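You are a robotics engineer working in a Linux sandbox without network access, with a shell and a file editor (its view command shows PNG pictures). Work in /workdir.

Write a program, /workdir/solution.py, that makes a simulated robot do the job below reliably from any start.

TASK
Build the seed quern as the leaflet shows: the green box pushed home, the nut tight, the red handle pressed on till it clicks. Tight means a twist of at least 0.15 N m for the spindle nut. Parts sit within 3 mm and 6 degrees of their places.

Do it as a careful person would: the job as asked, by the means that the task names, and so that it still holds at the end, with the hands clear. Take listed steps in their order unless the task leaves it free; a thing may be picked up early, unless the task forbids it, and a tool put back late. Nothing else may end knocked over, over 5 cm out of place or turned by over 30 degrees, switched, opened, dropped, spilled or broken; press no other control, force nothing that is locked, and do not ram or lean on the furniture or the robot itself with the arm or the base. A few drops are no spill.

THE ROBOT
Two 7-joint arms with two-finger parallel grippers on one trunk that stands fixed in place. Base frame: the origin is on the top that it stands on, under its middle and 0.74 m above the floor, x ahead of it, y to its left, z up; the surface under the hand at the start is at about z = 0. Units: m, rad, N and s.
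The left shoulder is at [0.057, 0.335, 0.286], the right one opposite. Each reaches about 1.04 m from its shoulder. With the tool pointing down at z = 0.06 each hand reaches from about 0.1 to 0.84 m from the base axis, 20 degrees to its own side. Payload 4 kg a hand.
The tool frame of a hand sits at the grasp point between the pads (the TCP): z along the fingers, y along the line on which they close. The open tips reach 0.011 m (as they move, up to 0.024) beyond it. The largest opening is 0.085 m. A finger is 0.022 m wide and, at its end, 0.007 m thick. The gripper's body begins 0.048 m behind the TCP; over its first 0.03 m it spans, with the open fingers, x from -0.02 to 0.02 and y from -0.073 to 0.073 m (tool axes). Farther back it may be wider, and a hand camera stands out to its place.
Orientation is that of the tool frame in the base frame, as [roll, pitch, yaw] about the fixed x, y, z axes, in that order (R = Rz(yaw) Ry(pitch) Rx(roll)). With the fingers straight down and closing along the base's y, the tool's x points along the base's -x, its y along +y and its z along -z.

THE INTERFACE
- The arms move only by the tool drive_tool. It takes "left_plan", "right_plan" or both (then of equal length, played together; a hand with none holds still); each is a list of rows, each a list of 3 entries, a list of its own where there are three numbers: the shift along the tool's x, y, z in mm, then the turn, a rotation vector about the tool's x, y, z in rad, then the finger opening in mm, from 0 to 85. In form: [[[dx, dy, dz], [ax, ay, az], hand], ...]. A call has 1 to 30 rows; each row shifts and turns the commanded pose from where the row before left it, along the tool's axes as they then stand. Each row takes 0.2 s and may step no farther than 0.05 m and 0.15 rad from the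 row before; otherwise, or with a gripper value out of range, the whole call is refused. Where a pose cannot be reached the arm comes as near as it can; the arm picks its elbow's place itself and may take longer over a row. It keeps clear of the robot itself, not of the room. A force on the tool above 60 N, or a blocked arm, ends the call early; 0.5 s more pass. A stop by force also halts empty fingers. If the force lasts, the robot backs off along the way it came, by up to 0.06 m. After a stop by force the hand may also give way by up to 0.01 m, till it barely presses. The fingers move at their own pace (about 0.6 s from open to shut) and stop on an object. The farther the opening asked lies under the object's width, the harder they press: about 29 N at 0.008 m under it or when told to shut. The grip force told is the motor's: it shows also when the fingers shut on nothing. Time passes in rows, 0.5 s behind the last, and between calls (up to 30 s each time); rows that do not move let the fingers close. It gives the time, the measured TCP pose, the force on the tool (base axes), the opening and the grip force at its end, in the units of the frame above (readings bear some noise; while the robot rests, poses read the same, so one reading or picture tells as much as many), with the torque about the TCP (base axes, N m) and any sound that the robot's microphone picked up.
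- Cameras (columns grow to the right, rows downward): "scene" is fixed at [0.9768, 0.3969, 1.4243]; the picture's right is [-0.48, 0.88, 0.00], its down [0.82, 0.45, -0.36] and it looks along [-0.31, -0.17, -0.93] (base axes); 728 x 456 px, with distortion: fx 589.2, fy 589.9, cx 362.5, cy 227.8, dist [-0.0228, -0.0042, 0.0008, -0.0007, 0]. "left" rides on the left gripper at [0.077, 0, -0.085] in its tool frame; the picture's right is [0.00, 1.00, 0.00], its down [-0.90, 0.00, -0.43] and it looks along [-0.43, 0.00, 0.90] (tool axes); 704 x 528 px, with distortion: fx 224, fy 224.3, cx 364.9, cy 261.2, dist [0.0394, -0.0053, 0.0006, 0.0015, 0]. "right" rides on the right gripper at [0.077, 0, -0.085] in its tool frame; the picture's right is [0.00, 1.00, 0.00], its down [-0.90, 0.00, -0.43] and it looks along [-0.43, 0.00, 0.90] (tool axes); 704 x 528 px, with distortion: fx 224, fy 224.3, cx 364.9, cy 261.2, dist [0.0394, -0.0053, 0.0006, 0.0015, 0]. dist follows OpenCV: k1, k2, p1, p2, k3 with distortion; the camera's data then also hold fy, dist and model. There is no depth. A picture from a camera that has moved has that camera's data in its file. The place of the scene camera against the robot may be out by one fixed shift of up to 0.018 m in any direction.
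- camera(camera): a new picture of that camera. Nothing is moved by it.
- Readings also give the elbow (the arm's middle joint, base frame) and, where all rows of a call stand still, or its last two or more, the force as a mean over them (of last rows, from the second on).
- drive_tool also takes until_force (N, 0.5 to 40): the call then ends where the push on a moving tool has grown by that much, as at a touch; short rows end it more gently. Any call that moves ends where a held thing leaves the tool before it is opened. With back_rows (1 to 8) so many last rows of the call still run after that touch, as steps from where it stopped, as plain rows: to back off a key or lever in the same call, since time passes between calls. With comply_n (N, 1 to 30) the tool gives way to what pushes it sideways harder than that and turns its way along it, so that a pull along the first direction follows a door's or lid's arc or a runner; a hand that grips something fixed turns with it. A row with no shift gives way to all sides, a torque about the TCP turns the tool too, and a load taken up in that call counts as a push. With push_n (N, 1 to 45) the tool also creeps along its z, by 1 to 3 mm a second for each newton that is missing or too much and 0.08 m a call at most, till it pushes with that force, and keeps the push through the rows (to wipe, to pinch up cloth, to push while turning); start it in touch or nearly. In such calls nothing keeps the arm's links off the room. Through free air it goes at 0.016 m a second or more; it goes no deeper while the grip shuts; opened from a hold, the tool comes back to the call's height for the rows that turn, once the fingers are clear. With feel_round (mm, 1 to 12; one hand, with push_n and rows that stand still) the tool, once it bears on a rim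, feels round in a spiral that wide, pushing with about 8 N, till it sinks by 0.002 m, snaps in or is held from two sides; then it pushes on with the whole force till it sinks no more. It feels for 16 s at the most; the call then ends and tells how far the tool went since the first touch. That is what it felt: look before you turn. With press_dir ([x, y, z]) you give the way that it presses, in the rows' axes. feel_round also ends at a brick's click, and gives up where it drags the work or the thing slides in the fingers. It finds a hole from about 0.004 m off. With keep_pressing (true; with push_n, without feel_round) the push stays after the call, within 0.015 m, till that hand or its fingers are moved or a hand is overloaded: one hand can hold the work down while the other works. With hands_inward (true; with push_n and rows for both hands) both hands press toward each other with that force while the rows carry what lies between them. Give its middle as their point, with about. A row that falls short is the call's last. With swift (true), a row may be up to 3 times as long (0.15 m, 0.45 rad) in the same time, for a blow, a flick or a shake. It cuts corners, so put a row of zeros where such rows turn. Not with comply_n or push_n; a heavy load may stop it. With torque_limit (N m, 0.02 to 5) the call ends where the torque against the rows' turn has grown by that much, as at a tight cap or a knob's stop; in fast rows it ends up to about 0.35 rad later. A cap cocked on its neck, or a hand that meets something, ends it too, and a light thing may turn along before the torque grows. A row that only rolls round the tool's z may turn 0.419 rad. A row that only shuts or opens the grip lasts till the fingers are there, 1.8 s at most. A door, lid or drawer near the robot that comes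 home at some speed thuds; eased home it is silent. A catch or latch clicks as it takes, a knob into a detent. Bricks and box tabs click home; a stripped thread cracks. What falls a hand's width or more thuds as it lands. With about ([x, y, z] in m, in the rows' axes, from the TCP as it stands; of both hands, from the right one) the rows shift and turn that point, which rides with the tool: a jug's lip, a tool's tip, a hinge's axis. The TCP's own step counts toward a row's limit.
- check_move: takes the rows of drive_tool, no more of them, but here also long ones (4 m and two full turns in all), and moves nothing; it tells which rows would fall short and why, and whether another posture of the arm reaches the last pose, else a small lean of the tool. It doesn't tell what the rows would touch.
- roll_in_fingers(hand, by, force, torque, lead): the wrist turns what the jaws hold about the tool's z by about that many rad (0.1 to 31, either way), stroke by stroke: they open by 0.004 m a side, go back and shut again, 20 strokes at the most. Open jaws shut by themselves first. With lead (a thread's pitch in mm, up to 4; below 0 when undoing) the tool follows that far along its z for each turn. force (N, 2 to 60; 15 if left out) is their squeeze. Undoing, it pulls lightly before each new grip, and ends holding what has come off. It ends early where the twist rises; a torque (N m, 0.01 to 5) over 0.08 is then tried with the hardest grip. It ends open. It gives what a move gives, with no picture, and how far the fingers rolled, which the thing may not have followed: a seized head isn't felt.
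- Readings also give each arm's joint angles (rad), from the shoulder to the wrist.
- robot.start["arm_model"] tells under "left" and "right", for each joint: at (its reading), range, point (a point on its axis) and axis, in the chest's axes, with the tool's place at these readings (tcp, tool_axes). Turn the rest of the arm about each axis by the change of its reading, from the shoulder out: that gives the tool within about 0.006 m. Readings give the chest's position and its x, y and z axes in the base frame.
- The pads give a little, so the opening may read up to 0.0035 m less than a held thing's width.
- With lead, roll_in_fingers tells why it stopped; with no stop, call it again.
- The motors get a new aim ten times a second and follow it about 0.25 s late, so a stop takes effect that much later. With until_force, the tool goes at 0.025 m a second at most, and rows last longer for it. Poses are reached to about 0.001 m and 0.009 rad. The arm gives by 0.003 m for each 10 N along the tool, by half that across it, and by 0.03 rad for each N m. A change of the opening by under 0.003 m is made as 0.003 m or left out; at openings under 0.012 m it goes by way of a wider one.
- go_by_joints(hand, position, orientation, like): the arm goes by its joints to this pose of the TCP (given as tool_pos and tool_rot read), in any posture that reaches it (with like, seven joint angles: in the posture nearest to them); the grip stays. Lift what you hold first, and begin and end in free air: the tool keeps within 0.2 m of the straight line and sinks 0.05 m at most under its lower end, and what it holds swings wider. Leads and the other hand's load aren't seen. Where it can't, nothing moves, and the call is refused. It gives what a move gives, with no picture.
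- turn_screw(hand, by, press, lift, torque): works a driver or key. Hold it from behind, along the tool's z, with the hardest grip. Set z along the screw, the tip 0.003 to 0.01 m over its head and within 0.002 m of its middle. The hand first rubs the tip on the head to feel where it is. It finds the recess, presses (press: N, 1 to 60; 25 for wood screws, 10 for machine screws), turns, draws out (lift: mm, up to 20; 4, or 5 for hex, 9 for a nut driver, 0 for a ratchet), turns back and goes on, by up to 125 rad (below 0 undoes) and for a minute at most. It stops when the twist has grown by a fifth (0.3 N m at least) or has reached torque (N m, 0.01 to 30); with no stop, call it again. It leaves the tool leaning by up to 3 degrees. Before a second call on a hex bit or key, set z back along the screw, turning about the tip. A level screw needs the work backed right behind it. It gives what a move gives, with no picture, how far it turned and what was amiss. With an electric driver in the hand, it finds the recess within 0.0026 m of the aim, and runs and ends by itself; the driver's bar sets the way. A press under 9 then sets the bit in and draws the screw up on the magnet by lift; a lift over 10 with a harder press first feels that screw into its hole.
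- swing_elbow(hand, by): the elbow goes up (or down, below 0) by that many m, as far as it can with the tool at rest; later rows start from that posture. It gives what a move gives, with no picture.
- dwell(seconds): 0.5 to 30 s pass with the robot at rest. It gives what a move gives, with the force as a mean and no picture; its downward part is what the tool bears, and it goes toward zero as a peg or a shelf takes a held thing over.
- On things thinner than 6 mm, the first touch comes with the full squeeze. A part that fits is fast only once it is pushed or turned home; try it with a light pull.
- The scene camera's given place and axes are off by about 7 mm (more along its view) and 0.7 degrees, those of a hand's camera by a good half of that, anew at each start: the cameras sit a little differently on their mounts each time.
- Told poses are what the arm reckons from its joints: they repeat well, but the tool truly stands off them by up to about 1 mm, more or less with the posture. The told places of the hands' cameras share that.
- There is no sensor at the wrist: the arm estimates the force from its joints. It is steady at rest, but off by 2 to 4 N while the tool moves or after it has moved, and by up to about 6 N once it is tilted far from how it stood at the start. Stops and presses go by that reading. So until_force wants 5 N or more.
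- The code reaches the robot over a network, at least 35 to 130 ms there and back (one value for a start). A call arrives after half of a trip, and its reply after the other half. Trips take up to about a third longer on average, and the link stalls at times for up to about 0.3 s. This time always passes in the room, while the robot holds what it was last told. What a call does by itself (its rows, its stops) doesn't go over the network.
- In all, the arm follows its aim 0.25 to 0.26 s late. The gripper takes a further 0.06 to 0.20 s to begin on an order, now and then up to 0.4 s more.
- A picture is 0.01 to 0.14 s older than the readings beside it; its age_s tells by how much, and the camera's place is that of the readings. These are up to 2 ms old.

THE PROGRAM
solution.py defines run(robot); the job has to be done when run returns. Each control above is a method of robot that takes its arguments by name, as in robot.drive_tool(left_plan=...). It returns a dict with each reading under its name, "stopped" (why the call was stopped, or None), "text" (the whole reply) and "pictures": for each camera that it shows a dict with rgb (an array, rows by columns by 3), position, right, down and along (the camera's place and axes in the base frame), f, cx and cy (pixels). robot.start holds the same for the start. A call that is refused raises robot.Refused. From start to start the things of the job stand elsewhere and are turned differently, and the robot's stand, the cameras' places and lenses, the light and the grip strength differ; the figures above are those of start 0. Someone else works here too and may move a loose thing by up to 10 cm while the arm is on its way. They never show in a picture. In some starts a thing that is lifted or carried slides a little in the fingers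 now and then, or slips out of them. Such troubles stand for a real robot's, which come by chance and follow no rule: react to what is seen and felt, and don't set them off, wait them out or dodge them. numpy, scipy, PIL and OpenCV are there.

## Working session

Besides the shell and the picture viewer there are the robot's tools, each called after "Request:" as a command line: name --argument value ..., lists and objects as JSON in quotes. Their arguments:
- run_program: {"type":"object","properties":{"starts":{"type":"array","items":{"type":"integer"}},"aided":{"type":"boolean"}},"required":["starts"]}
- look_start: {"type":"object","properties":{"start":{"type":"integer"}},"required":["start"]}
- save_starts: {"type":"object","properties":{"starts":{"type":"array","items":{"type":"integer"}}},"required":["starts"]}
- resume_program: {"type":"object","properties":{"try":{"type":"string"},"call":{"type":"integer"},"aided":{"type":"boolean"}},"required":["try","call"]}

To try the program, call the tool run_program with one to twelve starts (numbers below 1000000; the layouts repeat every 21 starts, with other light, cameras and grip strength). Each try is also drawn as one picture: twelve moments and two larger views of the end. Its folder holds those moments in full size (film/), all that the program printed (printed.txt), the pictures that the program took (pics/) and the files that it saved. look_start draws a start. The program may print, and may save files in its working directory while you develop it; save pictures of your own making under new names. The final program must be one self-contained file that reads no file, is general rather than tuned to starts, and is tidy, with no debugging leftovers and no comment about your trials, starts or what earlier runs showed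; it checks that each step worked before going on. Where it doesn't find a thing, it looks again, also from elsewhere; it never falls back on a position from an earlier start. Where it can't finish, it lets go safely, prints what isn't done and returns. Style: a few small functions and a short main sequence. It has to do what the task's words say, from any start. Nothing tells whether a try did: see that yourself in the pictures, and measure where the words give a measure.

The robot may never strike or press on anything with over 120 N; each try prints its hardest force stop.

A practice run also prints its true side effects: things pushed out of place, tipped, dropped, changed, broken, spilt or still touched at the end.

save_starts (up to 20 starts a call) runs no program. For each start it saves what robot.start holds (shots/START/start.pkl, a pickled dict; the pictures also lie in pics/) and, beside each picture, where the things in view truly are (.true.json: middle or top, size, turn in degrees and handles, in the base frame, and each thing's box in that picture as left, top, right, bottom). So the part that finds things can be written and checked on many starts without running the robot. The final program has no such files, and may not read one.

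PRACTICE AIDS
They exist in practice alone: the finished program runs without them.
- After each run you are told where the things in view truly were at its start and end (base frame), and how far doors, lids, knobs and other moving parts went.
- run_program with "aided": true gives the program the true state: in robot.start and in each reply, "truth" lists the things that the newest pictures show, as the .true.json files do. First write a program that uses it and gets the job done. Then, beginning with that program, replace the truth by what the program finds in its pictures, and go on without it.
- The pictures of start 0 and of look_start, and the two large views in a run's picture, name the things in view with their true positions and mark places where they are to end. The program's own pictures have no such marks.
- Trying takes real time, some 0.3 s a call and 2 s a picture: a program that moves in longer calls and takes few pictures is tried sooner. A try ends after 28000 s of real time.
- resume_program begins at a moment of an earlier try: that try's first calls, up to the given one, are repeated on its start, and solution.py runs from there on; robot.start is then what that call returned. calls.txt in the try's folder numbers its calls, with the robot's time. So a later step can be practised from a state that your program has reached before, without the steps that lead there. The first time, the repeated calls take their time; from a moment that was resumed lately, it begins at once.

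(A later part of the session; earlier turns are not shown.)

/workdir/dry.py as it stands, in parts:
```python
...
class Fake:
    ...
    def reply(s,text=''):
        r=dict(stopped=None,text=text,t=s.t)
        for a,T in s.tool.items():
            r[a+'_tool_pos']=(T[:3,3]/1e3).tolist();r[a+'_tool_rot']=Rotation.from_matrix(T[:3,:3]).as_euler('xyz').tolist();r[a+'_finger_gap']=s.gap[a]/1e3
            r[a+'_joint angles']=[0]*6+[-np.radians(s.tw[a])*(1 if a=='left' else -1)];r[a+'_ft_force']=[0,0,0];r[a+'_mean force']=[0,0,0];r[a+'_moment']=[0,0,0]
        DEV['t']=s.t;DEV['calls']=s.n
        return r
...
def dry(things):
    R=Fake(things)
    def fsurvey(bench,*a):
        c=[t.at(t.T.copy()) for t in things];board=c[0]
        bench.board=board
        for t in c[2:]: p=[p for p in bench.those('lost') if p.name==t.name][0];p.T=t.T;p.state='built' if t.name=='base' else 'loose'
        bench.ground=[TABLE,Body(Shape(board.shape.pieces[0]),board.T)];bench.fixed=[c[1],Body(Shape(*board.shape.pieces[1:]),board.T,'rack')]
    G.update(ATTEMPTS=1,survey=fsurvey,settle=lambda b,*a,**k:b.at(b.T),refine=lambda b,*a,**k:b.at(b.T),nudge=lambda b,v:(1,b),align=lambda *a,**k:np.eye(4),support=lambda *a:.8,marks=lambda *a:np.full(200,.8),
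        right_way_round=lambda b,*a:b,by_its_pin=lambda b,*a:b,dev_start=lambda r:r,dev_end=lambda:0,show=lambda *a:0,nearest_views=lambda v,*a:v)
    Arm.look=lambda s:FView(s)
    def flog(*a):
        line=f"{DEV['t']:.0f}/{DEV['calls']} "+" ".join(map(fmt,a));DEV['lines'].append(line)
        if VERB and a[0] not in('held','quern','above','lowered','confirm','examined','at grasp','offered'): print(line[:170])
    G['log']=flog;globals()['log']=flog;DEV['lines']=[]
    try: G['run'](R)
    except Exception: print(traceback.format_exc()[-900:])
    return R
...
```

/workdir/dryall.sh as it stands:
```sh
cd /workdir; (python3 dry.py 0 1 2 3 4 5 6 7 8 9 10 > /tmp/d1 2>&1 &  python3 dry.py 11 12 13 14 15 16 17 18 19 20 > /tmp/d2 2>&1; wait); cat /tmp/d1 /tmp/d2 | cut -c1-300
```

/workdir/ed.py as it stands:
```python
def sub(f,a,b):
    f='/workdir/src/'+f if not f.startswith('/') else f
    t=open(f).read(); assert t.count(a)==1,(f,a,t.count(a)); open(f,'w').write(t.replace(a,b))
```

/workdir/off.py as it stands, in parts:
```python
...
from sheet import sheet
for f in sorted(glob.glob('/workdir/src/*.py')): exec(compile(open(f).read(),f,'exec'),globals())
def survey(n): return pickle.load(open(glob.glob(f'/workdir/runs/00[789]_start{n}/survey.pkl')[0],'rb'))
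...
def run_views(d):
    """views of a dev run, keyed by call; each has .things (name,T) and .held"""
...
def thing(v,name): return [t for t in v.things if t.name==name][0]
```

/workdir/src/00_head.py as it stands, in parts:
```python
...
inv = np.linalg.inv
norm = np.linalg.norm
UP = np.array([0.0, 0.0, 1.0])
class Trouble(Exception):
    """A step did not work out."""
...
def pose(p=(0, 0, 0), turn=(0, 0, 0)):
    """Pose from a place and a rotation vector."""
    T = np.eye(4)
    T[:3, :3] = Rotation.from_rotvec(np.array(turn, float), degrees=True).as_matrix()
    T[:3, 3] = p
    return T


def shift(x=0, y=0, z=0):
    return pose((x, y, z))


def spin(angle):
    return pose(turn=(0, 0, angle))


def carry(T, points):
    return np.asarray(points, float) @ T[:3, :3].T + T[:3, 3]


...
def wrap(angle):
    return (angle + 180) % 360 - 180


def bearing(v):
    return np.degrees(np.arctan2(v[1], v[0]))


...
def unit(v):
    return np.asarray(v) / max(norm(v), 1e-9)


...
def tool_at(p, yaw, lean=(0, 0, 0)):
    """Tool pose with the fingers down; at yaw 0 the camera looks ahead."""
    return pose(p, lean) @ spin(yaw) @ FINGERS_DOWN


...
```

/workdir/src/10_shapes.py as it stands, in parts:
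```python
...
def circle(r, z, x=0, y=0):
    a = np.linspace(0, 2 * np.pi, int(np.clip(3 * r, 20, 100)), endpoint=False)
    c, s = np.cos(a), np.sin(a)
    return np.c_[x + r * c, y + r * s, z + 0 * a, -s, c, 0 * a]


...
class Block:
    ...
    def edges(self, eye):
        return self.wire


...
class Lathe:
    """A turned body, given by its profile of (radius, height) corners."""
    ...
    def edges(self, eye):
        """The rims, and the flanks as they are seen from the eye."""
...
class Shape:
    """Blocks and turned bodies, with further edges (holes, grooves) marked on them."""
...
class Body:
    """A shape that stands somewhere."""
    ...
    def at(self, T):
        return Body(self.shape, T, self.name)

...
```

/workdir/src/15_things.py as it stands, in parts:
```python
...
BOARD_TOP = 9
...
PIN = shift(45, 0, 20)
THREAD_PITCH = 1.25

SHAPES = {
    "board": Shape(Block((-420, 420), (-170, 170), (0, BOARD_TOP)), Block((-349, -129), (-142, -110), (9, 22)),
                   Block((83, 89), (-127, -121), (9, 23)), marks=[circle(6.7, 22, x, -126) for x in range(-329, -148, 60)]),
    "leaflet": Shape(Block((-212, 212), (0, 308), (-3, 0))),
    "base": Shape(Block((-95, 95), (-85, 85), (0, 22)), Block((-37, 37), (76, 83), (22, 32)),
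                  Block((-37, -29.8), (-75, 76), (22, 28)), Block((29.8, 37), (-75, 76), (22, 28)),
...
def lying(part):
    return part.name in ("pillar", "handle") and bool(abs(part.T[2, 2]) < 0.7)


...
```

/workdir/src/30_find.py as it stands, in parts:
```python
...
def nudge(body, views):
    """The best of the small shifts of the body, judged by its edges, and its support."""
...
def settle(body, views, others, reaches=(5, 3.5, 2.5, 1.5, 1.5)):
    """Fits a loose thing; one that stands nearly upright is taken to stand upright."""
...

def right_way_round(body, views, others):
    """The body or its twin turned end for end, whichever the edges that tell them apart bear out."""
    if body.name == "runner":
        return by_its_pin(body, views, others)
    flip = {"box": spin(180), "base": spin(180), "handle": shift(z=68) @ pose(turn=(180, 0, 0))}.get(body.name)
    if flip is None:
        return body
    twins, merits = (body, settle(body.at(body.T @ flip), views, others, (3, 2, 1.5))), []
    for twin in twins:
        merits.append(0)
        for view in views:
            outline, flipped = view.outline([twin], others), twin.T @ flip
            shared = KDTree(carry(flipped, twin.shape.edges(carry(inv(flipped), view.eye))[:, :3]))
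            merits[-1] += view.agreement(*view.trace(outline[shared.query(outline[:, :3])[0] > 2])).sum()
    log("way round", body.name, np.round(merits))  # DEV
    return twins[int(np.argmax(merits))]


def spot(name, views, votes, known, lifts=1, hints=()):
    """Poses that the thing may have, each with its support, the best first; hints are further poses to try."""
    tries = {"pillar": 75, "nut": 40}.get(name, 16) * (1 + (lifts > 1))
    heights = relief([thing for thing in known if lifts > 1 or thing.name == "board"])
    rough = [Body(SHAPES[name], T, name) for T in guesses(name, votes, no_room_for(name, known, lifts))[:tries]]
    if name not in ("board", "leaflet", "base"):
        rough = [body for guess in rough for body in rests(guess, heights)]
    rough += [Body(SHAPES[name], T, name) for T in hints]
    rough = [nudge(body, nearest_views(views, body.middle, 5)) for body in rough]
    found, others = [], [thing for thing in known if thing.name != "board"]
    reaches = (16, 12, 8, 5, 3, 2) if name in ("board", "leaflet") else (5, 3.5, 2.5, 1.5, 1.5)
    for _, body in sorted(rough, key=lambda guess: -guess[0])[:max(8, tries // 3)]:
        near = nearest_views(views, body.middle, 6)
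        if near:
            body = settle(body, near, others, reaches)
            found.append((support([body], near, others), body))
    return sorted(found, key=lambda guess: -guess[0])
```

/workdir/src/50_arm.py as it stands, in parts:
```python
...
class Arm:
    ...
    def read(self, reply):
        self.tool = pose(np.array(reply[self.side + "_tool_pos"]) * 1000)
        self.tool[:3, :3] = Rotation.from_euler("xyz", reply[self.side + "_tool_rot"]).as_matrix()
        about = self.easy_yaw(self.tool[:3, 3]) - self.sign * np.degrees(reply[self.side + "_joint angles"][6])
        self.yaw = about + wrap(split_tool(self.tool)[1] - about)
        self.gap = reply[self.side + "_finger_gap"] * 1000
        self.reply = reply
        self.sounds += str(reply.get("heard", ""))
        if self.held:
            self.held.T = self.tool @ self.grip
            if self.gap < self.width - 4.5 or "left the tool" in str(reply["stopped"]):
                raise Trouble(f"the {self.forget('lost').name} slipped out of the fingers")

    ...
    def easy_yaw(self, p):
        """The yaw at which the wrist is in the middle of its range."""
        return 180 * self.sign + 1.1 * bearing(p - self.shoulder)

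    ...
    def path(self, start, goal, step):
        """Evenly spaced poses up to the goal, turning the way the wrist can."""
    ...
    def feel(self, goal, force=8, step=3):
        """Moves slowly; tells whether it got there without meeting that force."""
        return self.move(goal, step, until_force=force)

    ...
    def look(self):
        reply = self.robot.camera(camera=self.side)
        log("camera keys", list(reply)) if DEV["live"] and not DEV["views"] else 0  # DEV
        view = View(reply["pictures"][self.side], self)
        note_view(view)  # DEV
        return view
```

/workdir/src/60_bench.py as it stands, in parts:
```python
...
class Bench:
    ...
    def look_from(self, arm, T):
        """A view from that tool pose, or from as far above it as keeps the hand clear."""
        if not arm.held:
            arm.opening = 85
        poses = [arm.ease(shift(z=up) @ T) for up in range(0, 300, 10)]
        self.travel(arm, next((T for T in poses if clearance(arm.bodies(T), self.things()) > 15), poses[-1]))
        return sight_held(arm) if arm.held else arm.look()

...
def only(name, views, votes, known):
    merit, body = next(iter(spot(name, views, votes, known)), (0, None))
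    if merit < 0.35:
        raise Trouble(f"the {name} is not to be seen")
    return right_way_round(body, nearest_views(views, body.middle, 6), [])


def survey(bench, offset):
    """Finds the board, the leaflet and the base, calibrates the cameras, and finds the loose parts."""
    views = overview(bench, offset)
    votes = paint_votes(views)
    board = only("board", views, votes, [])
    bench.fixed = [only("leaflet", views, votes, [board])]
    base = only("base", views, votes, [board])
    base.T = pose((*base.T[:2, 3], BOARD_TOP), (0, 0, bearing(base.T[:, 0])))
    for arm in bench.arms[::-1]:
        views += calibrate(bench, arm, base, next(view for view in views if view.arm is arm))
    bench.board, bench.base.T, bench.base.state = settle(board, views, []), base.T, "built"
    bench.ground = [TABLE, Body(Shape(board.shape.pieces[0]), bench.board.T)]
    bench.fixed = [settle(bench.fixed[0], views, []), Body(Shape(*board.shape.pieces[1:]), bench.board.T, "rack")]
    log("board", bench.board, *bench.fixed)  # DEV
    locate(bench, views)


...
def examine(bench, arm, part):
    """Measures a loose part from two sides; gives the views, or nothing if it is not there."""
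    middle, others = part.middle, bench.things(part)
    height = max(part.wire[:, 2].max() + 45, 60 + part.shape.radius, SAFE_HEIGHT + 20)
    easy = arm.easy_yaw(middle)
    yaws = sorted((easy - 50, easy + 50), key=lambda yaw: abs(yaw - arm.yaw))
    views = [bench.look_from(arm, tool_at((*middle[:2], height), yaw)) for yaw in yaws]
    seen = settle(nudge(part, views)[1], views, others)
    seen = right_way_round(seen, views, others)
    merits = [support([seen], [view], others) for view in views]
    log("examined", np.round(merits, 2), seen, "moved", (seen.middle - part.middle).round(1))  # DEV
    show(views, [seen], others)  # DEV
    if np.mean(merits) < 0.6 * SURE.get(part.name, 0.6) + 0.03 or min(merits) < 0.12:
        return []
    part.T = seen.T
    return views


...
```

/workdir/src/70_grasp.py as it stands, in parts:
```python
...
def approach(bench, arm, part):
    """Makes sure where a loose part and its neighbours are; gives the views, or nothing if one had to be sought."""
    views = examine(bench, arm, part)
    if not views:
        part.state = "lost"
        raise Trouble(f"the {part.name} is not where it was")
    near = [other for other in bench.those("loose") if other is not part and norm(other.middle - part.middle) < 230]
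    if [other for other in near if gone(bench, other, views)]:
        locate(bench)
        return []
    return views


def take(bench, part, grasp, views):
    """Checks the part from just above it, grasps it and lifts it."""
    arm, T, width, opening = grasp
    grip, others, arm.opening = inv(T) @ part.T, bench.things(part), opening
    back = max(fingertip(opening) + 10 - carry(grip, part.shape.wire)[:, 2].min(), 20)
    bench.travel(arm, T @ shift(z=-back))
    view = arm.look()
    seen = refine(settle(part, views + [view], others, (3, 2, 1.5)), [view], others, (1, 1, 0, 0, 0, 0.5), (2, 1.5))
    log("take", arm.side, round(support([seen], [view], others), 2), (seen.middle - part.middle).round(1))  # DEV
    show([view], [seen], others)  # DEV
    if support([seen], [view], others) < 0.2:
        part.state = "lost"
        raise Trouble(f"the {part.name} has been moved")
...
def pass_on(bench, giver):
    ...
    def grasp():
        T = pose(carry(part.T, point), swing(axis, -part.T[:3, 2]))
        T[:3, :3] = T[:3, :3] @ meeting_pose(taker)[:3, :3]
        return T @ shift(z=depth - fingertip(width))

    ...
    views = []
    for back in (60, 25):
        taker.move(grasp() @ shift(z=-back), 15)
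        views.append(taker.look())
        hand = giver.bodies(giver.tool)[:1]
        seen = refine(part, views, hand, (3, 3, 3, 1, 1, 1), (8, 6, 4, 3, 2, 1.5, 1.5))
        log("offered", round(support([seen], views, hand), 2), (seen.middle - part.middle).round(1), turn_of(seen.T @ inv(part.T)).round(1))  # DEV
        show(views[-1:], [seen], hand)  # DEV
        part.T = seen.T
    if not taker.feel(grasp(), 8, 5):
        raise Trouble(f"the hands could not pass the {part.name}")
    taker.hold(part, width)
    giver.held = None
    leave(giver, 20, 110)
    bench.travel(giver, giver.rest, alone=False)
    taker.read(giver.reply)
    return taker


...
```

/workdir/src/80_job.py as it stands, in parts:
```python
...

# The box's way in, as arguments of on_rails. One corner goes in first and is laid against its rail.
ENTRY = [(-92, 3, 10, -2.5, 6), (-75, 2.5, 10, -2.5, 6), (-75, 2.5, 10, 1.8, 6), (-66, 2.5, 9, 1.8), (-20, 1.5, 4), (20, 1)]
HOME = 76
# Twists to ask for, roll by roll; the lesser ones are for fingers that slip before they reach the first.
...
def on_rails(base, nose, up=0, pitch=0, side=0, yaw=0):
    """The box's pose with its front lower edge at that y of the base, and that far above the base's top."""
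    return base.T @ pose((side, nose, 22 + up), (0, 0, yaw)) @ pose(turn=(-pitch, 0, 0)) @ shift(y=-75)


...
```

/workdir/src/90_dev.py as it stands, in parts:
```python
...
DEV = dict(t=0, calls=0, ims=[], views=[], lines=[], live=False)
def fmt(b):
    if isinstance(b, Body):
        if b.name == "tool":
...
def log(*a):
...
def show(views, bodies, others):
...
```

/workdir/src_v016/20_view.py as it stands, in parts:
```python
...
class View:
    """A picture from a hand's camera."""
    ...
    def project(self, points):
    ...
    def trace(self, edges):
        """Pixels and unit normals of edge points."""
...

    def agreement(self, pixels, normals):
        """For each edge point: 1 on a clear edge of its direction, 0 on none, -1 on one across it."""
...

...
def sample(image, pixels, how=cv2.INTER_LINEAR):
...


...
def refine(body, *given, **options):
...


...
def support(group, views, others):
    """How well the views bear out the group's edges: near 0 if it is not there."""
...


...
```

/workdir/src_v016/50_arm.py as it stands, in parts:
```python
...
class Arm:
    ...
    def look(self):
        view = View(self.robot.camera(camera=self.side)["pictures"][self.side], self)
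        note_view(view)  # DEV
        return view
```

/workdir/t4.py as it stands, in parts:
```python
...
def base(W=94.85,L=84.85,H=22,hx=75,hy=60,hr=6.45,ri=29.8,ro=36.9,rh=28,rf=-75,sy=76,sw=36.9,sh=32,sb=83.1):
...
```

```bash
cd /workdir && grep -h "held box" runs/017_start4[29]/log.txt | sed 's/.*gap/gap/' | sort | uniq -c; cat > /tmp/e4.py <<'EOF'
import sys; sys.path.insert(0,'/workdir')
from ed import sub
sub('15_things.py','''THREAD_PITCH = 1.25
''','''END_FOR_END = shift(z=68) @ pose(turn=(180, 0, 0))
THREAD_PITCH = 1.25
''')
t=open('/workdir/src/30_find.py').read()
a=t.index('def right_way_round('); b=t.index('def spot(')
t=t[:a]+'''def bore_shows(handle, views, others):
    """How clearly the views show the dark bore in the handle's lower end; below 0 if they show a plain end."""
    face, evidence = Body(Shape(Lathe((0, 0), (6.3, 0), (0, 0.2))), handle.T), 0
    cores = circle(1.2, 0)[:, :3] + np.array(list(itertools.product((-1.5, 0, 1.5), (-1.5, 0, 1.5), (0,))))[:, None]
    for view in views:
        eye = carry(inv(handle.T), view.eye)
        if -eye[2] > 0.4 * norm(eye) and len(view.outline([face], others)) == len(face.wire):
            core, rim = (sample(view.rgb, view.project(points))[..., 0] for points in (carry(handle.T, cores), face.wire))
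            evidence += min(200 / norm(eye), 1) ** 2 * (0.7 - core.mean(1).min() / np.median(rim))
    return evidence


def by_its_bore(handle, views, others):
    """The handle, turned end for end if the views show its bore at the other end."""
    twins = handle, handle.at(handle.T @ END_FOR_END)
    shows = [bore_shows(twin, views, others) for twin in twins]
    log("bore", np.round(shows, 2))  # DEV
    return settle(twins[1], views, others, (3, 2, 1.5)) if shows[1] > shows[0] + 0.05 else handle


def by_its_ends(body, views, others):
    """The body or its twin turned half round, whichever the edges that tell them apart bear out."""
    twins, merits = (body, settle(body.at(body.T @ spin(180)), views, others, (3, 2, 1.5))), [0, 0]
    for (number, twin), view in itertools.product(enumerate(twins), views):
        outline, turned = view.outline([twin], others), twin.T @ spin(180)
        shared = KDTree(carry(turned, twin.shape.edges(carry(inv(turned), view.eye))[:, :3]))
        merits[number] += view.agreement(*view.trace(outline[shared.query(outline[:, :3])[0] > 2])).sum()
    log("way round", body.name, np.round(merits))  # DEV
    return twins[int(np.argmax(merits))]


def right_way_round(body, views, others):
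    judge = {"runner": by_its_pin, "handle": by_its_bore, "box": by_its_ends, "base": by_its_ends}.get(body.name)
    return judge(body, views, others) if judge else body


'''+t[b:]
open('/workdir/src/30_find.py','w').write(t)
f='60_bench.py'
sub(f,'''    seen = settle(nudge(part, views)[1], views, others)
    seen = right_way_round(seen, views, others)
    merits = [support([seen], [view], others) for view in views]
''','''    seen = settle(nudge(part, views)[1], views, others)
    merits = [support([seen], [view], others) for view in views]
''')
sub(f,'''        return []
    part.T = seen.T
    return views
''','''        return []
    if part.name == "handle" and lying(seen):
        views += [bench.look_from(arm, end_on(arm, T)) for T in (seen.T, seen.T @ END_FOR_END)]
        seen = settle(seen, views, others, (3, 2, 1.5))
        show(views[-2:], [seen], others)  # DEV
    part.T = right_way_round(seen, views, others).T
    return views


def end_on(arm, T):
    """A tool pose from which the camera sees the lower end of a handle that lies at T."""
    ahead = unit(T[:3, 2] * (1, 1, 0))
    camera = T[:3, 3] - 115 * ahead + 85 * UP
    easy = arm.easy_yaw(camera)
    return tool_at(camera, easy + np.clip(wrap(bearing(ahead) - easy), -115, 115)) @ shift(x=-77)
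''')
sub(f,'''    bench.board, bench.base.T, bench.base.state = settle(board, views, []), base.T, "built"
''','''    bench.board, bench.base.T, bench.base.state = laid_flat(board, 0, views), base.T, "built"
''')
sub(f,'''    base = only("base", views, votes, [board])
    base.T = pose((*base.T[:2, 3], BOARD_TOP), (0, 0, bearing(base.T[:, 0])))
''','''    base = laid_flat(only("base", views, votes, [board]), BOARD_TOP, views)
''')
sub(f,'''def survey(bench, offset):''','''def laid_flat(body, height, views):
    """Fits a thing that is known to lie level at that height."""
    level = body.at(pose((*body.T[:2, 3], height), (0, 0, bearing(body.T[:, 0]))))
    return refine(level, views, [], (9, 9, 0, 0, 0, 3), (12, 8, 5, 3, 2, 1.5))


def survey(bench, offset):''')
sub('70_grasp.py','''        part.T = seen.T
    if not taker.feel(grasp(), 8, 5):''','''        part.T = seen.T
    if part.name == "handle" and bore_shows(part.at(part.T @ END_FOR_END), views, hand) > 0.2:
        giver.grip = giver.grip @ END_FOR_END
        raise Trouble("the handle is held the wrong way round")
    if not taker.feel(grasp(), 8, 5):''')
sub('50_arm.py','''        reply = self.robot.camera(camera=self.side)
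        log("camera keys", list(reply)) if DEV["live"] and not DEV["views"] else 0  # DEV
        view = View(reply["pictures"][self.side], self)
''','''        view = View(self.robot.camera(camera=self.side)["pictures"][self.side], self)
''')
sub('50_arm.py','''self.gap < self.width - 4.5 or "left''','''self.gap < max(self.width - 4.5, 1) or "left''')
sub('80_job.py','''# The box's way in, as arguments of on_rails. One corner goes in first and is laid against its rail.
ENTRY = [(-92, 3, 10, -2.5, 6), (-75, 2.5, 10, -2.5, 6), (-75, 2.5, 10, 1.8, 6), (-66, 2.5, 9, 1.8), (-20, 1.5, 4), (20, 1)]
''','''# The box's way in, as arguments of on_rails: one corner comes down between the rails first and is laid against its rail.
ENTRY = [(-94, 8, 10, -2.5, 6), (-76, 8, 10, -2.5, 6), (-75.5, 1.5, 10, -2.5, 6), (-75, 1.5, 10, 1.8, 6),
         (-66, 1.5, 9, 1.8), (-20, 1.5, 4), (20, 1)]
''')
sub('/workdir/dry.py',"by_its_pin=lambda b,*a:b,","by_its_pin=lambda b,*a:b,bore_shows=lambda *a:0,")
EOF
python3 /tmp/e4.py
cat > t23.py <<'EOF'
from off import *
for d,y in (('017_start42',114),('017_start49',-7),('017_start3',-53),('015_start11',0),('015_start10',0),('016_start5',0)):
    V=run_views(d);cs=V.calls[:14];last={}
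    for c in V.calls[:30]: last[V[c].arm.side]=V[c].arm.mount
    vs=[V[c] for c in cs];raw=[v.arm.mount for v in vs]
    for v in vs: v.arm.mount=last[v.arm.side]
    r=thing(V[V.calls[20]],'rack');b=Body(SHAPES['board'],r.T,'board');f=laid_flat(b,0,vs);print(d,fmt(b),fmt(f),round(support([f],vs,[]),2))
V=run_views('017_start42')
for cs in ([346,348,350],[359,361],[422,424],[115,117],[149,151]):
    vs=[V[c] for c in cs if c in V.calls]
    if not vs: print(cs,'none');continue
    v=vs[-1];h=([t for t in v.things if t.name=='handle'] or [None])[0]
    if h is None: continue
    print(cs,[round(bore_shows(x,vs,[]),2) for x in (h,h.at(h.T@END_FOR_END))])
EOF
python3 t23.py
```

```text
      4 gap 3.9
      4 gap 57.9
017_start42 <board [516.8, 107.5, -13.8] yaw 88.7 tilt 0.0> <board [515.6, 113.6, 0.0] yaw 89.0 tilt 0.0> 0.5
017_start49 <board [472.1, -7.8, -0.1] yaw 89.4 tilt 0.0> <board [472.0, -7.7, -0.0] yaw 89.4 tilt 0.0> 0.75
017_start3 <board [507.9, -53.4, -0.3] yaw 90.3 tilt 0.0> <board [507.9, -53.4, -0.0] yaw 90.4 tilt 0.0> 0.7
015_start11 <board [508.1, 30.6, -2.8] yaw 88.4 tilt 0.0> <board [510.6, 30.8, -0.0] yaw 89.0 tilt 0.0> 0.65
015_start10 <board [510.9, -19.4, -0.5] yaw 89.6 tilt 0.0> <board [511.1, -19.4, -0.0] yaw 89.4 tilt 0.0> 0.63
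016_start5 <board [507.1, 33.3, 0.2] yaw 89.3 tilt 0.0> <board [507.2, 33.2, 0.0] yaw 89.3 tilt 0.0> 0.7
[346, 348, 350] [0, 0]
[422, 424] [0, np.float32(0.89)]
[115, 117] [0, 0]
[149, 151] [0, 0]
```

```bash
cd /workdir && wc -l src/*.py && (time OMP_NUM_THREADS=1 timeout 560 sh dryall.sh) 2>&1 | tail -40
```

```text
   84 src/00_head.py
  139 src/10_shapes.py
   79 src/15_things.py
  167 src/20_view.py
  239 src/30_find.py
  147 src/50_arm.py
  281 src/60_bench.py
  309 src/70_grasp.py
  269 src/80_job.py
   53 src/90_dev.py
 1767 total
The quern is built.
== 3 t 560 cpu 12 tw 131 parked ['bed'] []
The quern is built.
== 4 t 499 cpu 20 tw 129 parked [] []
The quern is built.
== 5 t 530 cpu 17 tw 131 parked ['nut'] []
The quern is built.
== 6 t 478 cpu 14 tw 130 parked [] []
The quern is built.
== 7 t 517 cpu 12 tw 131 parked [] []
The quern is built.
== 8 t 485 cpu 11 tw 140 parked [] [(155, 'reach', 'left', 0.0)]
The quern is built.
== 9 t 567 cpu 16 tw 130 parked ['handle', 'nut'] []
The quern is built.
== 10 t 482 cpu 12 tw 130 parked [] []
The quern is built.
== 11 t 488 cpu 14 tw 130 parked [] []
The quern is built.
== 12 t 540 cpu 16 tw 130 parked ['handle'] []
The quern is built.
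== 13 t 520 cpu 14 tw 130 parked ['handle'] []
The quern is built.
== 14 t 479 cpu 11 tw 148 parked [] []
The quern is built.
== 15 t 492 cpu 12 tw 130 parked [] []
The quern is built.
== 16 t 494 cpu 11 tw 130 parked [] []
The quern is built.
== 17 t 515 cpu 13 tw 162 parked [] []
The quern is built.
== 18 t 504 cpu 14 tw 130 parked ['nut'] []
The quern is built.
== 19 t 497 cpu 13 tw 164 parked [] []
The quern is built.
== 20 t 575 cpu 20 tw 131 parked ['handle'] []

real	2m38.427s
user	4m41.276s
sys	0m0.168s
```

```bash
cd /workdir && cat src/00_head.py src/10_shapes.py src/15_things.py src/20_view.py
```

```text
"""Builds the seed quern. Lengths are in mm, poses are 4x4 matrices, angles are in degrees."""
import contextlib
import functools
import itertools

import cv2
import numpy as np
from scipy.ndimage import distance_transform_edt, maximum_filter
from scipy.spatial import KDTree
from scipy.spatial.transform import Rotation

inv = np.linalg.inv
norm = np.linalg.norm
UP = np.array([0.0, 0.0, 1.0])


class Trouble(Exception):
    """A step did not work out."""


# ---------------------------------------------------------------- poses

def pose(p=(0, 0, 0), turn=(0, 0, 0)):
    """Pose from a place and a rotation vector."""
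    T = np.eye(4)
    T[:3, :3] = Rotation.from_rotvec(np.array(turn, float), degrees=True).as_matrix()
    T[:3, 3] = p
    return T


def shift(x=0, y=0, z=0):
    return pose((x, y, z))


def spin(angle):
    return pose(turn=(0, 0, angle))


def carry(T, points):
    return np.asarray(points, float) @ T[:3, :3].T + T[:3, 3]


def turn_of(T):
    return Rotation.from_matrix(T[:3, :3]).as_rotvec(degrees=True)


def wrap(angle):
    return (angle + 180) % 360 - 180


def bearing(v):
    return np.degrees(np.arctan2(v[1], v[0]))


def angle_between(a, b):
    return np.degrees(np.arctan2(norm(np.cross(a, b)), np.dot(a, b)))


def unit(v):
    return np.asarray(v) / max(norm(v), 1e-9)


def swing(a, b):
    """The shortest rotation vector that takes direction a to direction b."""
    return unit(np.cross(a, b)) * angle_between(a, b)


def turned_about(point, turn):
    return pose(point, turn) @ pose(-np.asarray(point))


FINGERS_DOWN = pose(turn=(0, 180, 0))


def tool_at(p, yaw, lean=(0, 0, 0)):
    """Tool pose with the fingers down; at yaw 0 the camera looks ahead."""
    return pose(p, lean) @ spin(yaw) @ FINGERS_DOWN


def split_tool(T):
    """The place, yaw and lean that tool_at makes T from."""
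    lean = swing(-UP, T[:3, 2])
    return T[:3, 3].copy(), bearing((pose(turn=-lean) @ T @ FINGERS_DOWN)[:3, 0]), lean



# ---------------------------------------------------------------- shapes

def line(a, b):
    """Points along a straight edge, each followed by the edge's direction."""
    length = norm(b - a)
    count = int(np.clip(length / 2.5, 2, 40))
    t = (np.arange(count)[:, None] + 0.5) / count
    return np.hstack([a + t * (b - a), np.tile((b - a) / length, (count, 1))])


def circle(r, z, x=0, y=0):
    a = np.linspace(0, 2 * np.pi, int(np.clip(3 * r, 20, 100)), endpoint=False)
    c, s = np.cos(a), np.sin(a)
    return np.c_[x + r * c, y + r * s, z + 0 * a, -s, c, 0 * a]


def carry_edges(T, edges):
    return np.hstack([carry(T, edges[:, :3]), edges[:, 3:] @ T[:3, :3].T])


class Block:
    def __init__(self, x, y, z, at=np.eye(4)):
        spans = np.array([x, y, z], float)
        self.back, self.half = inv(at @ pose(spans.mean(1))), np.ptp(spans, axis=1) / 2
        corners = itertools.combinations(np.array(list(itertools.product(*spans))), 2)
        self.wire = carry_edges(at, np.vstack([line(a, b) for a, b in corners if np.count_nonzero(a - b) == 1]))

    def distance(self, points):
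        x, y, z = (np.abs(carry(self.back, points)) - self.half).T
        outside = np.sqrt(np.maximum(x, 0) ** 2 + np.maximum(y, 0) ** 2 + np.maximum(z, 0) ** 2)
        return outside + np.minimum(np.maximum(np.maximum(x, y), z), 0)

    def edges(self, eye):
        return self.wire


class Tray(Block):
    """A block that is hollow and open at the top."""

    def __init__(self, x, y, z, wall):
        super().__init__(x, y, z)
        self.hollow = Block(np.add(x, (wall, -wall)), np.add(y, (wall, -wall)), (z[0] + wall, z[1] + 50))
        mouth = Block(np.add(x, (wall, -wall)), np.add(y, (wall, -wall)), z).wire
        self.wire = np.vstack([self.wire, mouth[mouth[:, 2] == z[1]]])

    def distance(self, points):
        return np.maximum(super().distance(points), -self.hollow.distance(points))


class Lathe:
    """A turned body, given by its profile of (radius, height) corners."""
    CELL = 0.2

    def __init__(self, *profile, at=np.eye(4)):
        self.profile, self.at, self.back = np.array(profile, float), at, inv(at)
        self.wire = carry_edges(at, np.vstack([circle(r, z) for r, z in profile if r > 0]))
        self.origin = np.array([0, self.profile[:, 1].min() - 30])
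        cells = np.int32(np.round((self.profile - self.origin) / self.CELL))
        solid = cv2.fillPoly(np.zeros(cells.max(0)[::-1] + 150, np.uint8), [cells], 1)
        self.field = (distance_transform_edt(1 - solid) - distance_transform_edt(solid) + solid) * self.CELL

    def distance(self, points):
        x, y, z = carry(self.back, points).T
        cell = np.array([z - self.origin[1], np.hypot(x, y)]) / self.CELL
        near = np.clip(cell, 0, np.array(self.field.shape)[:, None] - 1)
        return self.field[tuple(np.int32(near + 0.5))] + np.hypot(*(cell - near)) * self.CELL

    def edges(self, eye):
        """The rims, and the flanks as they are seen from the eye."""
        x, y, z = carry(self.back, eye)
        found = [self.wire]
        for (r0, z0), (r1, z1) in zip(self.profile, self.profile[1:]):
            if z1 > z0 + 3:
                cosine = (r0 + (r1 - r0) * (z - z0) / (z1 - z0)) / max(np.hypot(x, y), 1e-6)
                for side in (-1, 1) if abs(cosine) < 1 else ():
                    T = self.at @ spin(bearing((x, y)) + side * np.degrees(np.arccos(cosine)))
                    found.append(line(*carry(T, [(r0, 0, z0), (r1, 0, z1)])))
        return np.vstack(found)


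class Shape:
    """Blocks and turned bodies, with further edges (holes, grooves) marked on them."""

    def __init__(self, *pieces, marks=()):
        self.pieces, self.marks = pieces, list(marks)
        self.wire = np.vstack([piece.wire for piece in pieces])[:, :3]
        self.middle = (self.wire.min(0) + self.wire.max(0)) / 2
        self.radius = norm(self.wire - self.middle, axis=1).max()

    def skin(self):
        """Points all over the surface."""
        spans = [np.linspace(a, b, int((b - a) / 2.5) + 2) for a, b in zip(self.wire.min(0), self.wire.max(0))]
        points = np.stack(np.meshgrid(*spans), -1).reshape(-1, 3)
        return points[np.abs(self.distance(points) + 1) < 1.3]

    def distance(self, points):
        return np.min([piece.distance(points) for piece in self.pieces], axis=0)

    def edges(self, eye):
        return np.vstack([piece.edges(eye) for piece in self.pieces] + self.marks)


class Body:
    """A shape that stands somewhere."""

    def __init__(self, shape, T, name=""):
        self.shape, self.T, self.name = shape, T, name

    def at(self, T):
        return Body(self.shape, T, self.name)

    @property
    def middle(self):
        return carry(self.T, self.shape.middle)

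    @property
    def wire(self):
        return carry(self.T, self.shape.wire)

    def distance(self, points, far=30):
        """Signed distances of the points; those beyond far are not told exactly."""
        local = carry(inv(self.T), points)
        found = np.sqrt(((local - self.shape.middle) ** 2) @ np.ones(3)) - self.shape.radius
        near = found < far
        if near.any():
            found[near] = self.shape.distance(local[near])
        return found


def clearance(movers, others, far=30):
    """The smallest gap between two groups of bodies, up to far."""
    gap = far
    for a, b in itertools.product(movers, others):
        if norm(a.middle - b.middle) < a.shape.radius + b.shape.radius + gap:
            gap = min(gap, a.distance(b.wire, gap).min(), b.distance(a.wire, gap).min())
    return gap


# ---------------------------------------------------------------- the things of the job

BOARD_TOP = 9
CORNERS = [(75, 60), (-75, 60), (-75, -60), (75, -60)]
PIN = shift(45, 0, 20)
END_FOR_END = shift(z=68) @ pose(turn=(180, 0, 0))
THREAD_PITCH = 1.25

SHAPES = {
    "board": Shape(Block((-420, 420), (-170, 170), (0, BOARD_TOP)), Block((-349, -129), (-142, -110), (9, 22)),
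                   Block((83, 89), (-127, -121), (9, 23)), marks=[circle(6.7, 22, x, -126) for x in range(-329, -148, 60)]),
    "leaflet": Shape(Block((-212, 212), (0, 308), (-3, 0))),
    "base": Shape(Block((-95, 95), (-85, 85), (0, 22)), Block((-37, 37), (76, 83), (22, 32)),
                  Block((-37, -29.8), (-75, 76), (22, 28)), Block((29.8, 37), (-75, 76), (22, 28)),
                  marks=[circle(6.5, 22, x, y) for x, y in CORNERS]),
    "pillar": Shape(Lathe((0, 0), (4, 0), (6, 2), (6, 11), (11, 11), (11, 61), (6, 61), (6, 70), (4, 72), (0, 72))),
    "deck": Shape(Block((-95, 95), (-80, 80), (0, 12)), Lathe((69.4, 12), (69.4, 21), (73.7, 21), (73.7, 12)),
                  Lathe((0, 12), (7, 12), (7, 60.5), (3.8, 63), (3.8, 76), (0, 76)),
                  marks=[circle(6.7, 12, x, y) for x, y in CORNERS] + [circle(4.8, 12, 0, y) for y in (-62.5, 62.5)]),
    "box": Shape(Tray((-29, 29), (-75, 75), (0, 34), 4),
                 Lathe((0, 0), (3, 0), (3, 11), (8, 11), (8, 16), (0, 16), at=pose((0, -75, 19), (90, 0, 0)))),
    "bed stone": Shape(Lathe((7.4, 0), (55, 0), (55, 18), (13, 18), (13, 51.4), (11.4, 53), (7.4, 53))),
    "runner": Shape(Lathe((13.5, 0), (55, 0), (55, 18), (53, 20), (24, 20), (24, 31.5), (22.5, 33), (13.5, 33)),
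                    Lathe((0, 0), (3, 0), (3, 15.5), (0, 15.5), at=PIN)),
    "nut": Shape(Lathe((4.1, 0), (15, 0), (15, 12), (14, 13), (4.1, 13))),
    "hopper": Shape(Lathe((25, 0), (28.7, 0), (28.7, 25.5), (34, 44), (31, 44), (25, 25.5))),
    "handle": Shape(Lathe((0, 0), (9, 0), (9, 64), (5.3, 68), (0, 68)), marks=[circle(9, 17), circle(4, 0)]),
}
RUNWAY = Shape(Block((-45, 50), (-270, -85), (0, 150)))  # where the box passes on its way into the base
TABLE = Body(Shape(Block((-1500, 1500), (-1500, 1500), (-50, 0))), np.eye(4), "table")

# Ways to take each part, the best first: the point between the pads, the width there, how far the fingertips
# go past that point, and the part's axis along which the fingers close (None: across its z axis).
GRIPS = {
    "pillar": [((0, 0, 50), 22, 12, None)],
    "lying pillar": [((0, 0, z), 22, 8, None) for z in (23, 49, 36)] + [((0, 0, 36), 72, 7, 2)],
    "deck": [((0, 0, 45), 14, 15, None)],
    "box": [((x, y, 24), width, 10, 0) for y in (-58, 0) for x, width in ((0, 58), (27, 4), (-27, 4))],
    "bed stone": [((0, 0, 40), 26, 12, None)],
    "runner": [((0, 0, 27), 48, 4.5, None)],
    "nut": [((0, 0, 7), 30, 4, None)],
    "hopper": [((0, 0, 43), 68, 13, None)],
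    "handle": [((0, 0, 58), 18, 10, None)],
    "lying handle": [((0, 0, z), 18, 6, None) for z in (24, 14, 32, 44, 54)] + [((0, 0, 34), 68, 6, 2)],
}


class Part(Body):
    """A part of the quern. Its state is lost, loose, held or built."""

    def __init__(self, name):
        super().__init__(SHAPES[name], None, name)
        self.state = "lost"


def lying(part):
    return part.name in ("pillar", "handle") and bool(abs(part.T[2, 2]) < 0.7)


def fingertip(opening):
    """How far the fingertips reach beyond the TCP."""
    return np.sqrt(57.5 ** 2 - (opening / 2 - 5.5) ** 2) - 33


@functools.lru_cache(None)
def gripper(opening):
    """Pads, links, palm, wrist and camera in the tool frame."""
    pad, tip = opening / 2, fingertip(opening)
    knuckle, heel, root, crank = np.array([(pad + 8, tip - 44), (pad + 26, tip - 51), (13, -78), (61, -63 - 0.28 * opening)])
    pieces = []
    for side in (spin(0), spin(180)):
        pieces += [Block((-11, 11), (pad, pad + 8), (tip - 20, tip), side),
                   Block((-11, 11), (pad, pad + 14), (tip - 40, tip - 20), side)]
        pieces += [Block((-half, half), (-6, norm(b - a) + 6), (-6, 6), side @ pose((0, *a), (bearing(b - a), 0, 0)))
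                   for a, b, half in ((knuckle, root, 20), (knuckle, heel, 9), (heel, crank, 9))]
    return Shape(*pieces, Block((-20, 20), (-38, 38), (-78, -48)), Block((-48, 48), (-48, 48), (-250, -78)),
                 Block((48, 100), (-24, 24), (-125, -72)))


# ---------------------------------------------------------------- pictures

RAY_STEPS = np.r_[np.geomspace(0.7, 20, 14), np.arange(25, 200, 6)]


def camera_pose(picture):
    T = pose(np.array(picture["position"]) * 1000)
    T[:3, :3] = Rotation.from_matrix(np.array([picture[k] for k in ("right", "down", "along")]).T).as_matrix()
    return T


class View:
    """A picture from a hand's camera."""

    def __init__(self, picture, arm):
        self.arm, self.tool = arm, arm.tool.copy()
        self.focal, self.centre = np.array([picture["f"], picture["fy"]]), np.array([picture["cx"], picture["cy"]])
        self.lens = picture["dist"]
        self.rgb = cv2.GaussianBlur(picture["rgb"].astype(np.float32), (0, 0), 0.6)
        self.image = 2 * self.rgb - self.rgb.mean(2, keepdims=True)  # stronger colours tell wood from wood
        self.free = np.zeros(self.image.shape[:2], np.float32)
        self.free[4:-4, 4:-4] = 1
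        self.hide(gripper(round(arm.gap)).pieces[:-2], self.tool)

    @property
    def camera(self):
        return self.tool @ self.arm.mount

    @property
    def eye(self):
        return self.camera[:3, 3]

    def project(self, points):
        local = carry(inv(self.camera), points)
        depth = np.maximum(local[..., 2], 1)
        x, y = local[..., 0] / depth, local[..., 1] / depth
        k1, k2, p1, p2, k3 = self.lens
        r2 = np.minimum(x * x + y * y, 6)
        gain = 1 + r2 * (k1 + r2 * (k2 + r2 * k3)) + 2 * (p1 * y + p2 * x)
        return np.stack([x * gain + p2 * r2, y * gain + p1 * r2], -1) * self.focal + self.centre

    def hide(self, pieces, T):
        """Rules out the pixels that these pieces cover."""
        for piece in pieces:
            hull = cv2.convexHull(np.int32(self.project(carry(T, piece.wire[:, :3])).round()))
            cv2.fillConvexPoly(self.free, hull, 0)
            cv2.polylines(self.free, [hull], True, 0, 5)

    def grain(self):
        """How clear an edge each pixel lies on, times the cosine and sine of twice its normal's angle."""
        dx, dy = (cv2.Scharr(self.image, -1, *order) / 32 for order in ((1, 0), (0, 1)))
        doubled = np.dstack([(dx * dx - dy * dy).sum(2), 2 * (dx * dy).sum(2)])
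        doubled = cv2.GaussianBlur(doubled, (0, 0), 0.7)
        size = norm(doubled, axis=2, keepdims=True) + 1e-6
        return doubled / size * np.sqrt(size) / (np.sqrt(size) + 4)

    def outline(self, group, others=()):
        """The edge points of a group of bodies that are in sight, with their directions."""
        edges = np.vstack([carry_edges(body.T, body.shape.edges(carry(inv(body.T), self.eye))) for body in group])
        edges = edges[sample(self.free, self.project(edges[:, :3])) > 0.99]
        for blocker in (*group, *others):
            rays = self.eye - edges[:, :3]
            rays /= norm(rays, axis=1)[:, None]
            near = norm(np.cross(blocker.middle - self.eye, rays), axis=1) < blocker.shape.radius
            along = edges[near, None, :3] + rays[near, None] * RAY_STEPS[:, None]
            near[near] = (blocker.distance(along.reshape(-1, 3), 0).reshape(along.shape[:2]) < -0.3).any(1)
            edges = edges[~near]
        return edges

    def trace(self, edges):
        """Pixels and unit normals of edge points."""
        pixels = self.project(edges[:, :3])
        ahead = self.project(edges[:, :3] + 0.3 * edges[:, 3:]) - pixels
        return pixels, ahead[:, ::-1] * (-1, 1) / (norm(ahead, axis=1)[:, None] + 1e-9)

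    def agreement(self, pixels, normals):
        """For each edge point: 1 on a clear edge of its direction, 0 on none, -1 on one across it."""
        x, y = normals.T
        return (sample(self.grain, pixels) * np.c_[x * x - y * y, 2 * x * y]).sum(-1)

    def search(self, pixels, normals, reach):
        """How far along its normal the picture's edge lies from each point, and that edge's weight."""
        steps = np.arange(-reach - 1, reach + 1.01, 0.25)
        across = pixels[:, None] + normals[:, None] * steps[:, None]
        beside = (normals[:, ::-1] * (1, -1))[:, None]
        colours = sum(sample(self.image, across + k * beside, cv2.INTER_CUBIC) for k in (-1, 0, 1)) / 3
        slope = norm(colours[:, 4:] - colours[:, :-4], axis=2)
        before, here, after, steps = slope[:, :-2], slope[:, 1:-1], slope[:, 2:], steps[3:-3]
        merit = ((here >= before) & (here > after)) * np.minimum(here, 25) * np.exp(-(steps / reach) ** 2 * 1.4)
        best = np.arange(len(pixels)), merit.argmax(1)
        a, b, c = before[best], here[best], after[best]
        offset = steps[best[1]] + 0.125 * (a - c) / np.minimum(a - 2 * b + c, -1e-6)
        found = merit[best] > 0
        return offset * found, found * np.clip((b - 2) / 15, 0, 1)


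def sample(image, pixels, how=cv2.INTER_LINEAR):
    shape = pixels.shape[:-1] + image.shape[2:]
    if not pixels.size:
        return np.zeros(shape, np.float32)
    grid = np.float32(pixels).reshape(len(pixels), -1, 2)
    return cv2.remap(image, grid, None, how).reshape(shape)


# ---------------------------------------------------------------- fitting shapes to pictures

def align(group, views, others, slack, reaches=(4, 3, 2, 1.5, 1.5), axes=np.eye(3), tune=None):
    """The motion that lays the edges of a rigid group of bodies on those in the views.

    slack tells how far the group may be off in three shifts and three turns along the axes.
    With tune, an arm, the place of that arm's camera is corrected as well.
    """
    slack = np.r_[slack, (5, 5, 5, 1, 1, 1) if tune else ()] + 1e-6
    motion, gone = np.eye(4), np.zeros(len(slack))
    for stage, reach in enumerate(reaches):
        if stage in (0, len(reaches) - 2):
            moved = [body.at(motion @ body.T) for body in group]
            outlines = [carry_edges(inv(motion), view.outline(moved, others)) for view in views]
        pivot = carry(motion, group[0].middle)
        rows, offsets, weights = [], [], []
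        for view, outline in zip(views, outlines):
            edges = carry_edges(motion, outline)
            points, (pixels, normals) = edges[:, :3], view.trace(edges)
            pull = np.array([((view.project(points + 0.01 * e) - pixels) * normals).sum(1) / 0.01 for e in np.eye(3)]).T
            row = [pull @ axes, np.radians(np.cross(points - pivot, pull)) @ axes]
            if tune:
                own = view.camera[:3, :3]
                row += [-pull @ own, -np.radians(np.cross(points - view.eye, pull)) @ own]
            offset, weight = view.search(pixels, normals, reach)
            rows.append(np.hstack(row)), offsets.append(offset), weights.append(weight)
        rows, offsets, weights = map(np.concatenate, (rows, offsets, weights))
        step = np.zeros(len(slack))
        for spread in np.array([1, 0.5, 0.35, 0.25, 0.25]) * reach:
            trust = weights / (1 + ((offsets - rows @ step) / spread) ** 2)
            step = np.linalg.solve(rows.T * trust @ rows + np.diag(slack ** -2), rows.T * trust @ offsets - gone / slack ** 2)
        gone += step
        motion = pose(axes @ step[:3]) @ turned_about(pivot, axes @ step[3:6]) @ motion
        if tune:
            tune.mount = tune.mount @ pose(step[6:9], step[9:])
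    return motion


def refine(body, *given, **options):
    return body.at(align([body], *given, **options) @ body.T)


def marks(group, views, others):
    """For each edge point of the group that is in sight, how well its view bears it out."""
    return np.concatenate([np.zeros(0)] + [view.agreement(*view.trace(view.outline(group, others))) for view in views])


def support(group, views, others):
    """How well the views bear out the group's edges: near 0 if it is not there."""
    found = marks(group, views, others)
    return found.sum() / (len(found) + 20)


def sketch(view, bodies, others=(), size=400, pad=14):  # DEV
    uv = view.project(view.outline(bodies, others)[:, :3]); al = np.vstack([view.project(b.wire) for b in bodies])  # DEV
    lo = np.clip(al.min(0) - pad, 0, [680, 500]).astype(int); hi = np.clip(al.max(0) + pad, lo + 20, [704, 528]).astype(int)  # DEV
    s = size / max(hi - lo); im = np.clip(view.rgb * (.75 + .25 * view.free[..., None]), 0, 255).astype(np.uint8)  # DEV
    im = cv2.resize(im[lo[1]:hi[1], lo[0]:hi[0], ::-1], None, fx=s, fy=s, interpolation=cv2.INTER_CUBIC)  # DEV
    for u in (uv - lo + .5) * s - .5: cv2.circle(im, tuple(np.int32(u * 16)), 14, (0, 255, 0), -1, cv2.LINE_AA, 4)  # DEV
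    return im  # DEV
```

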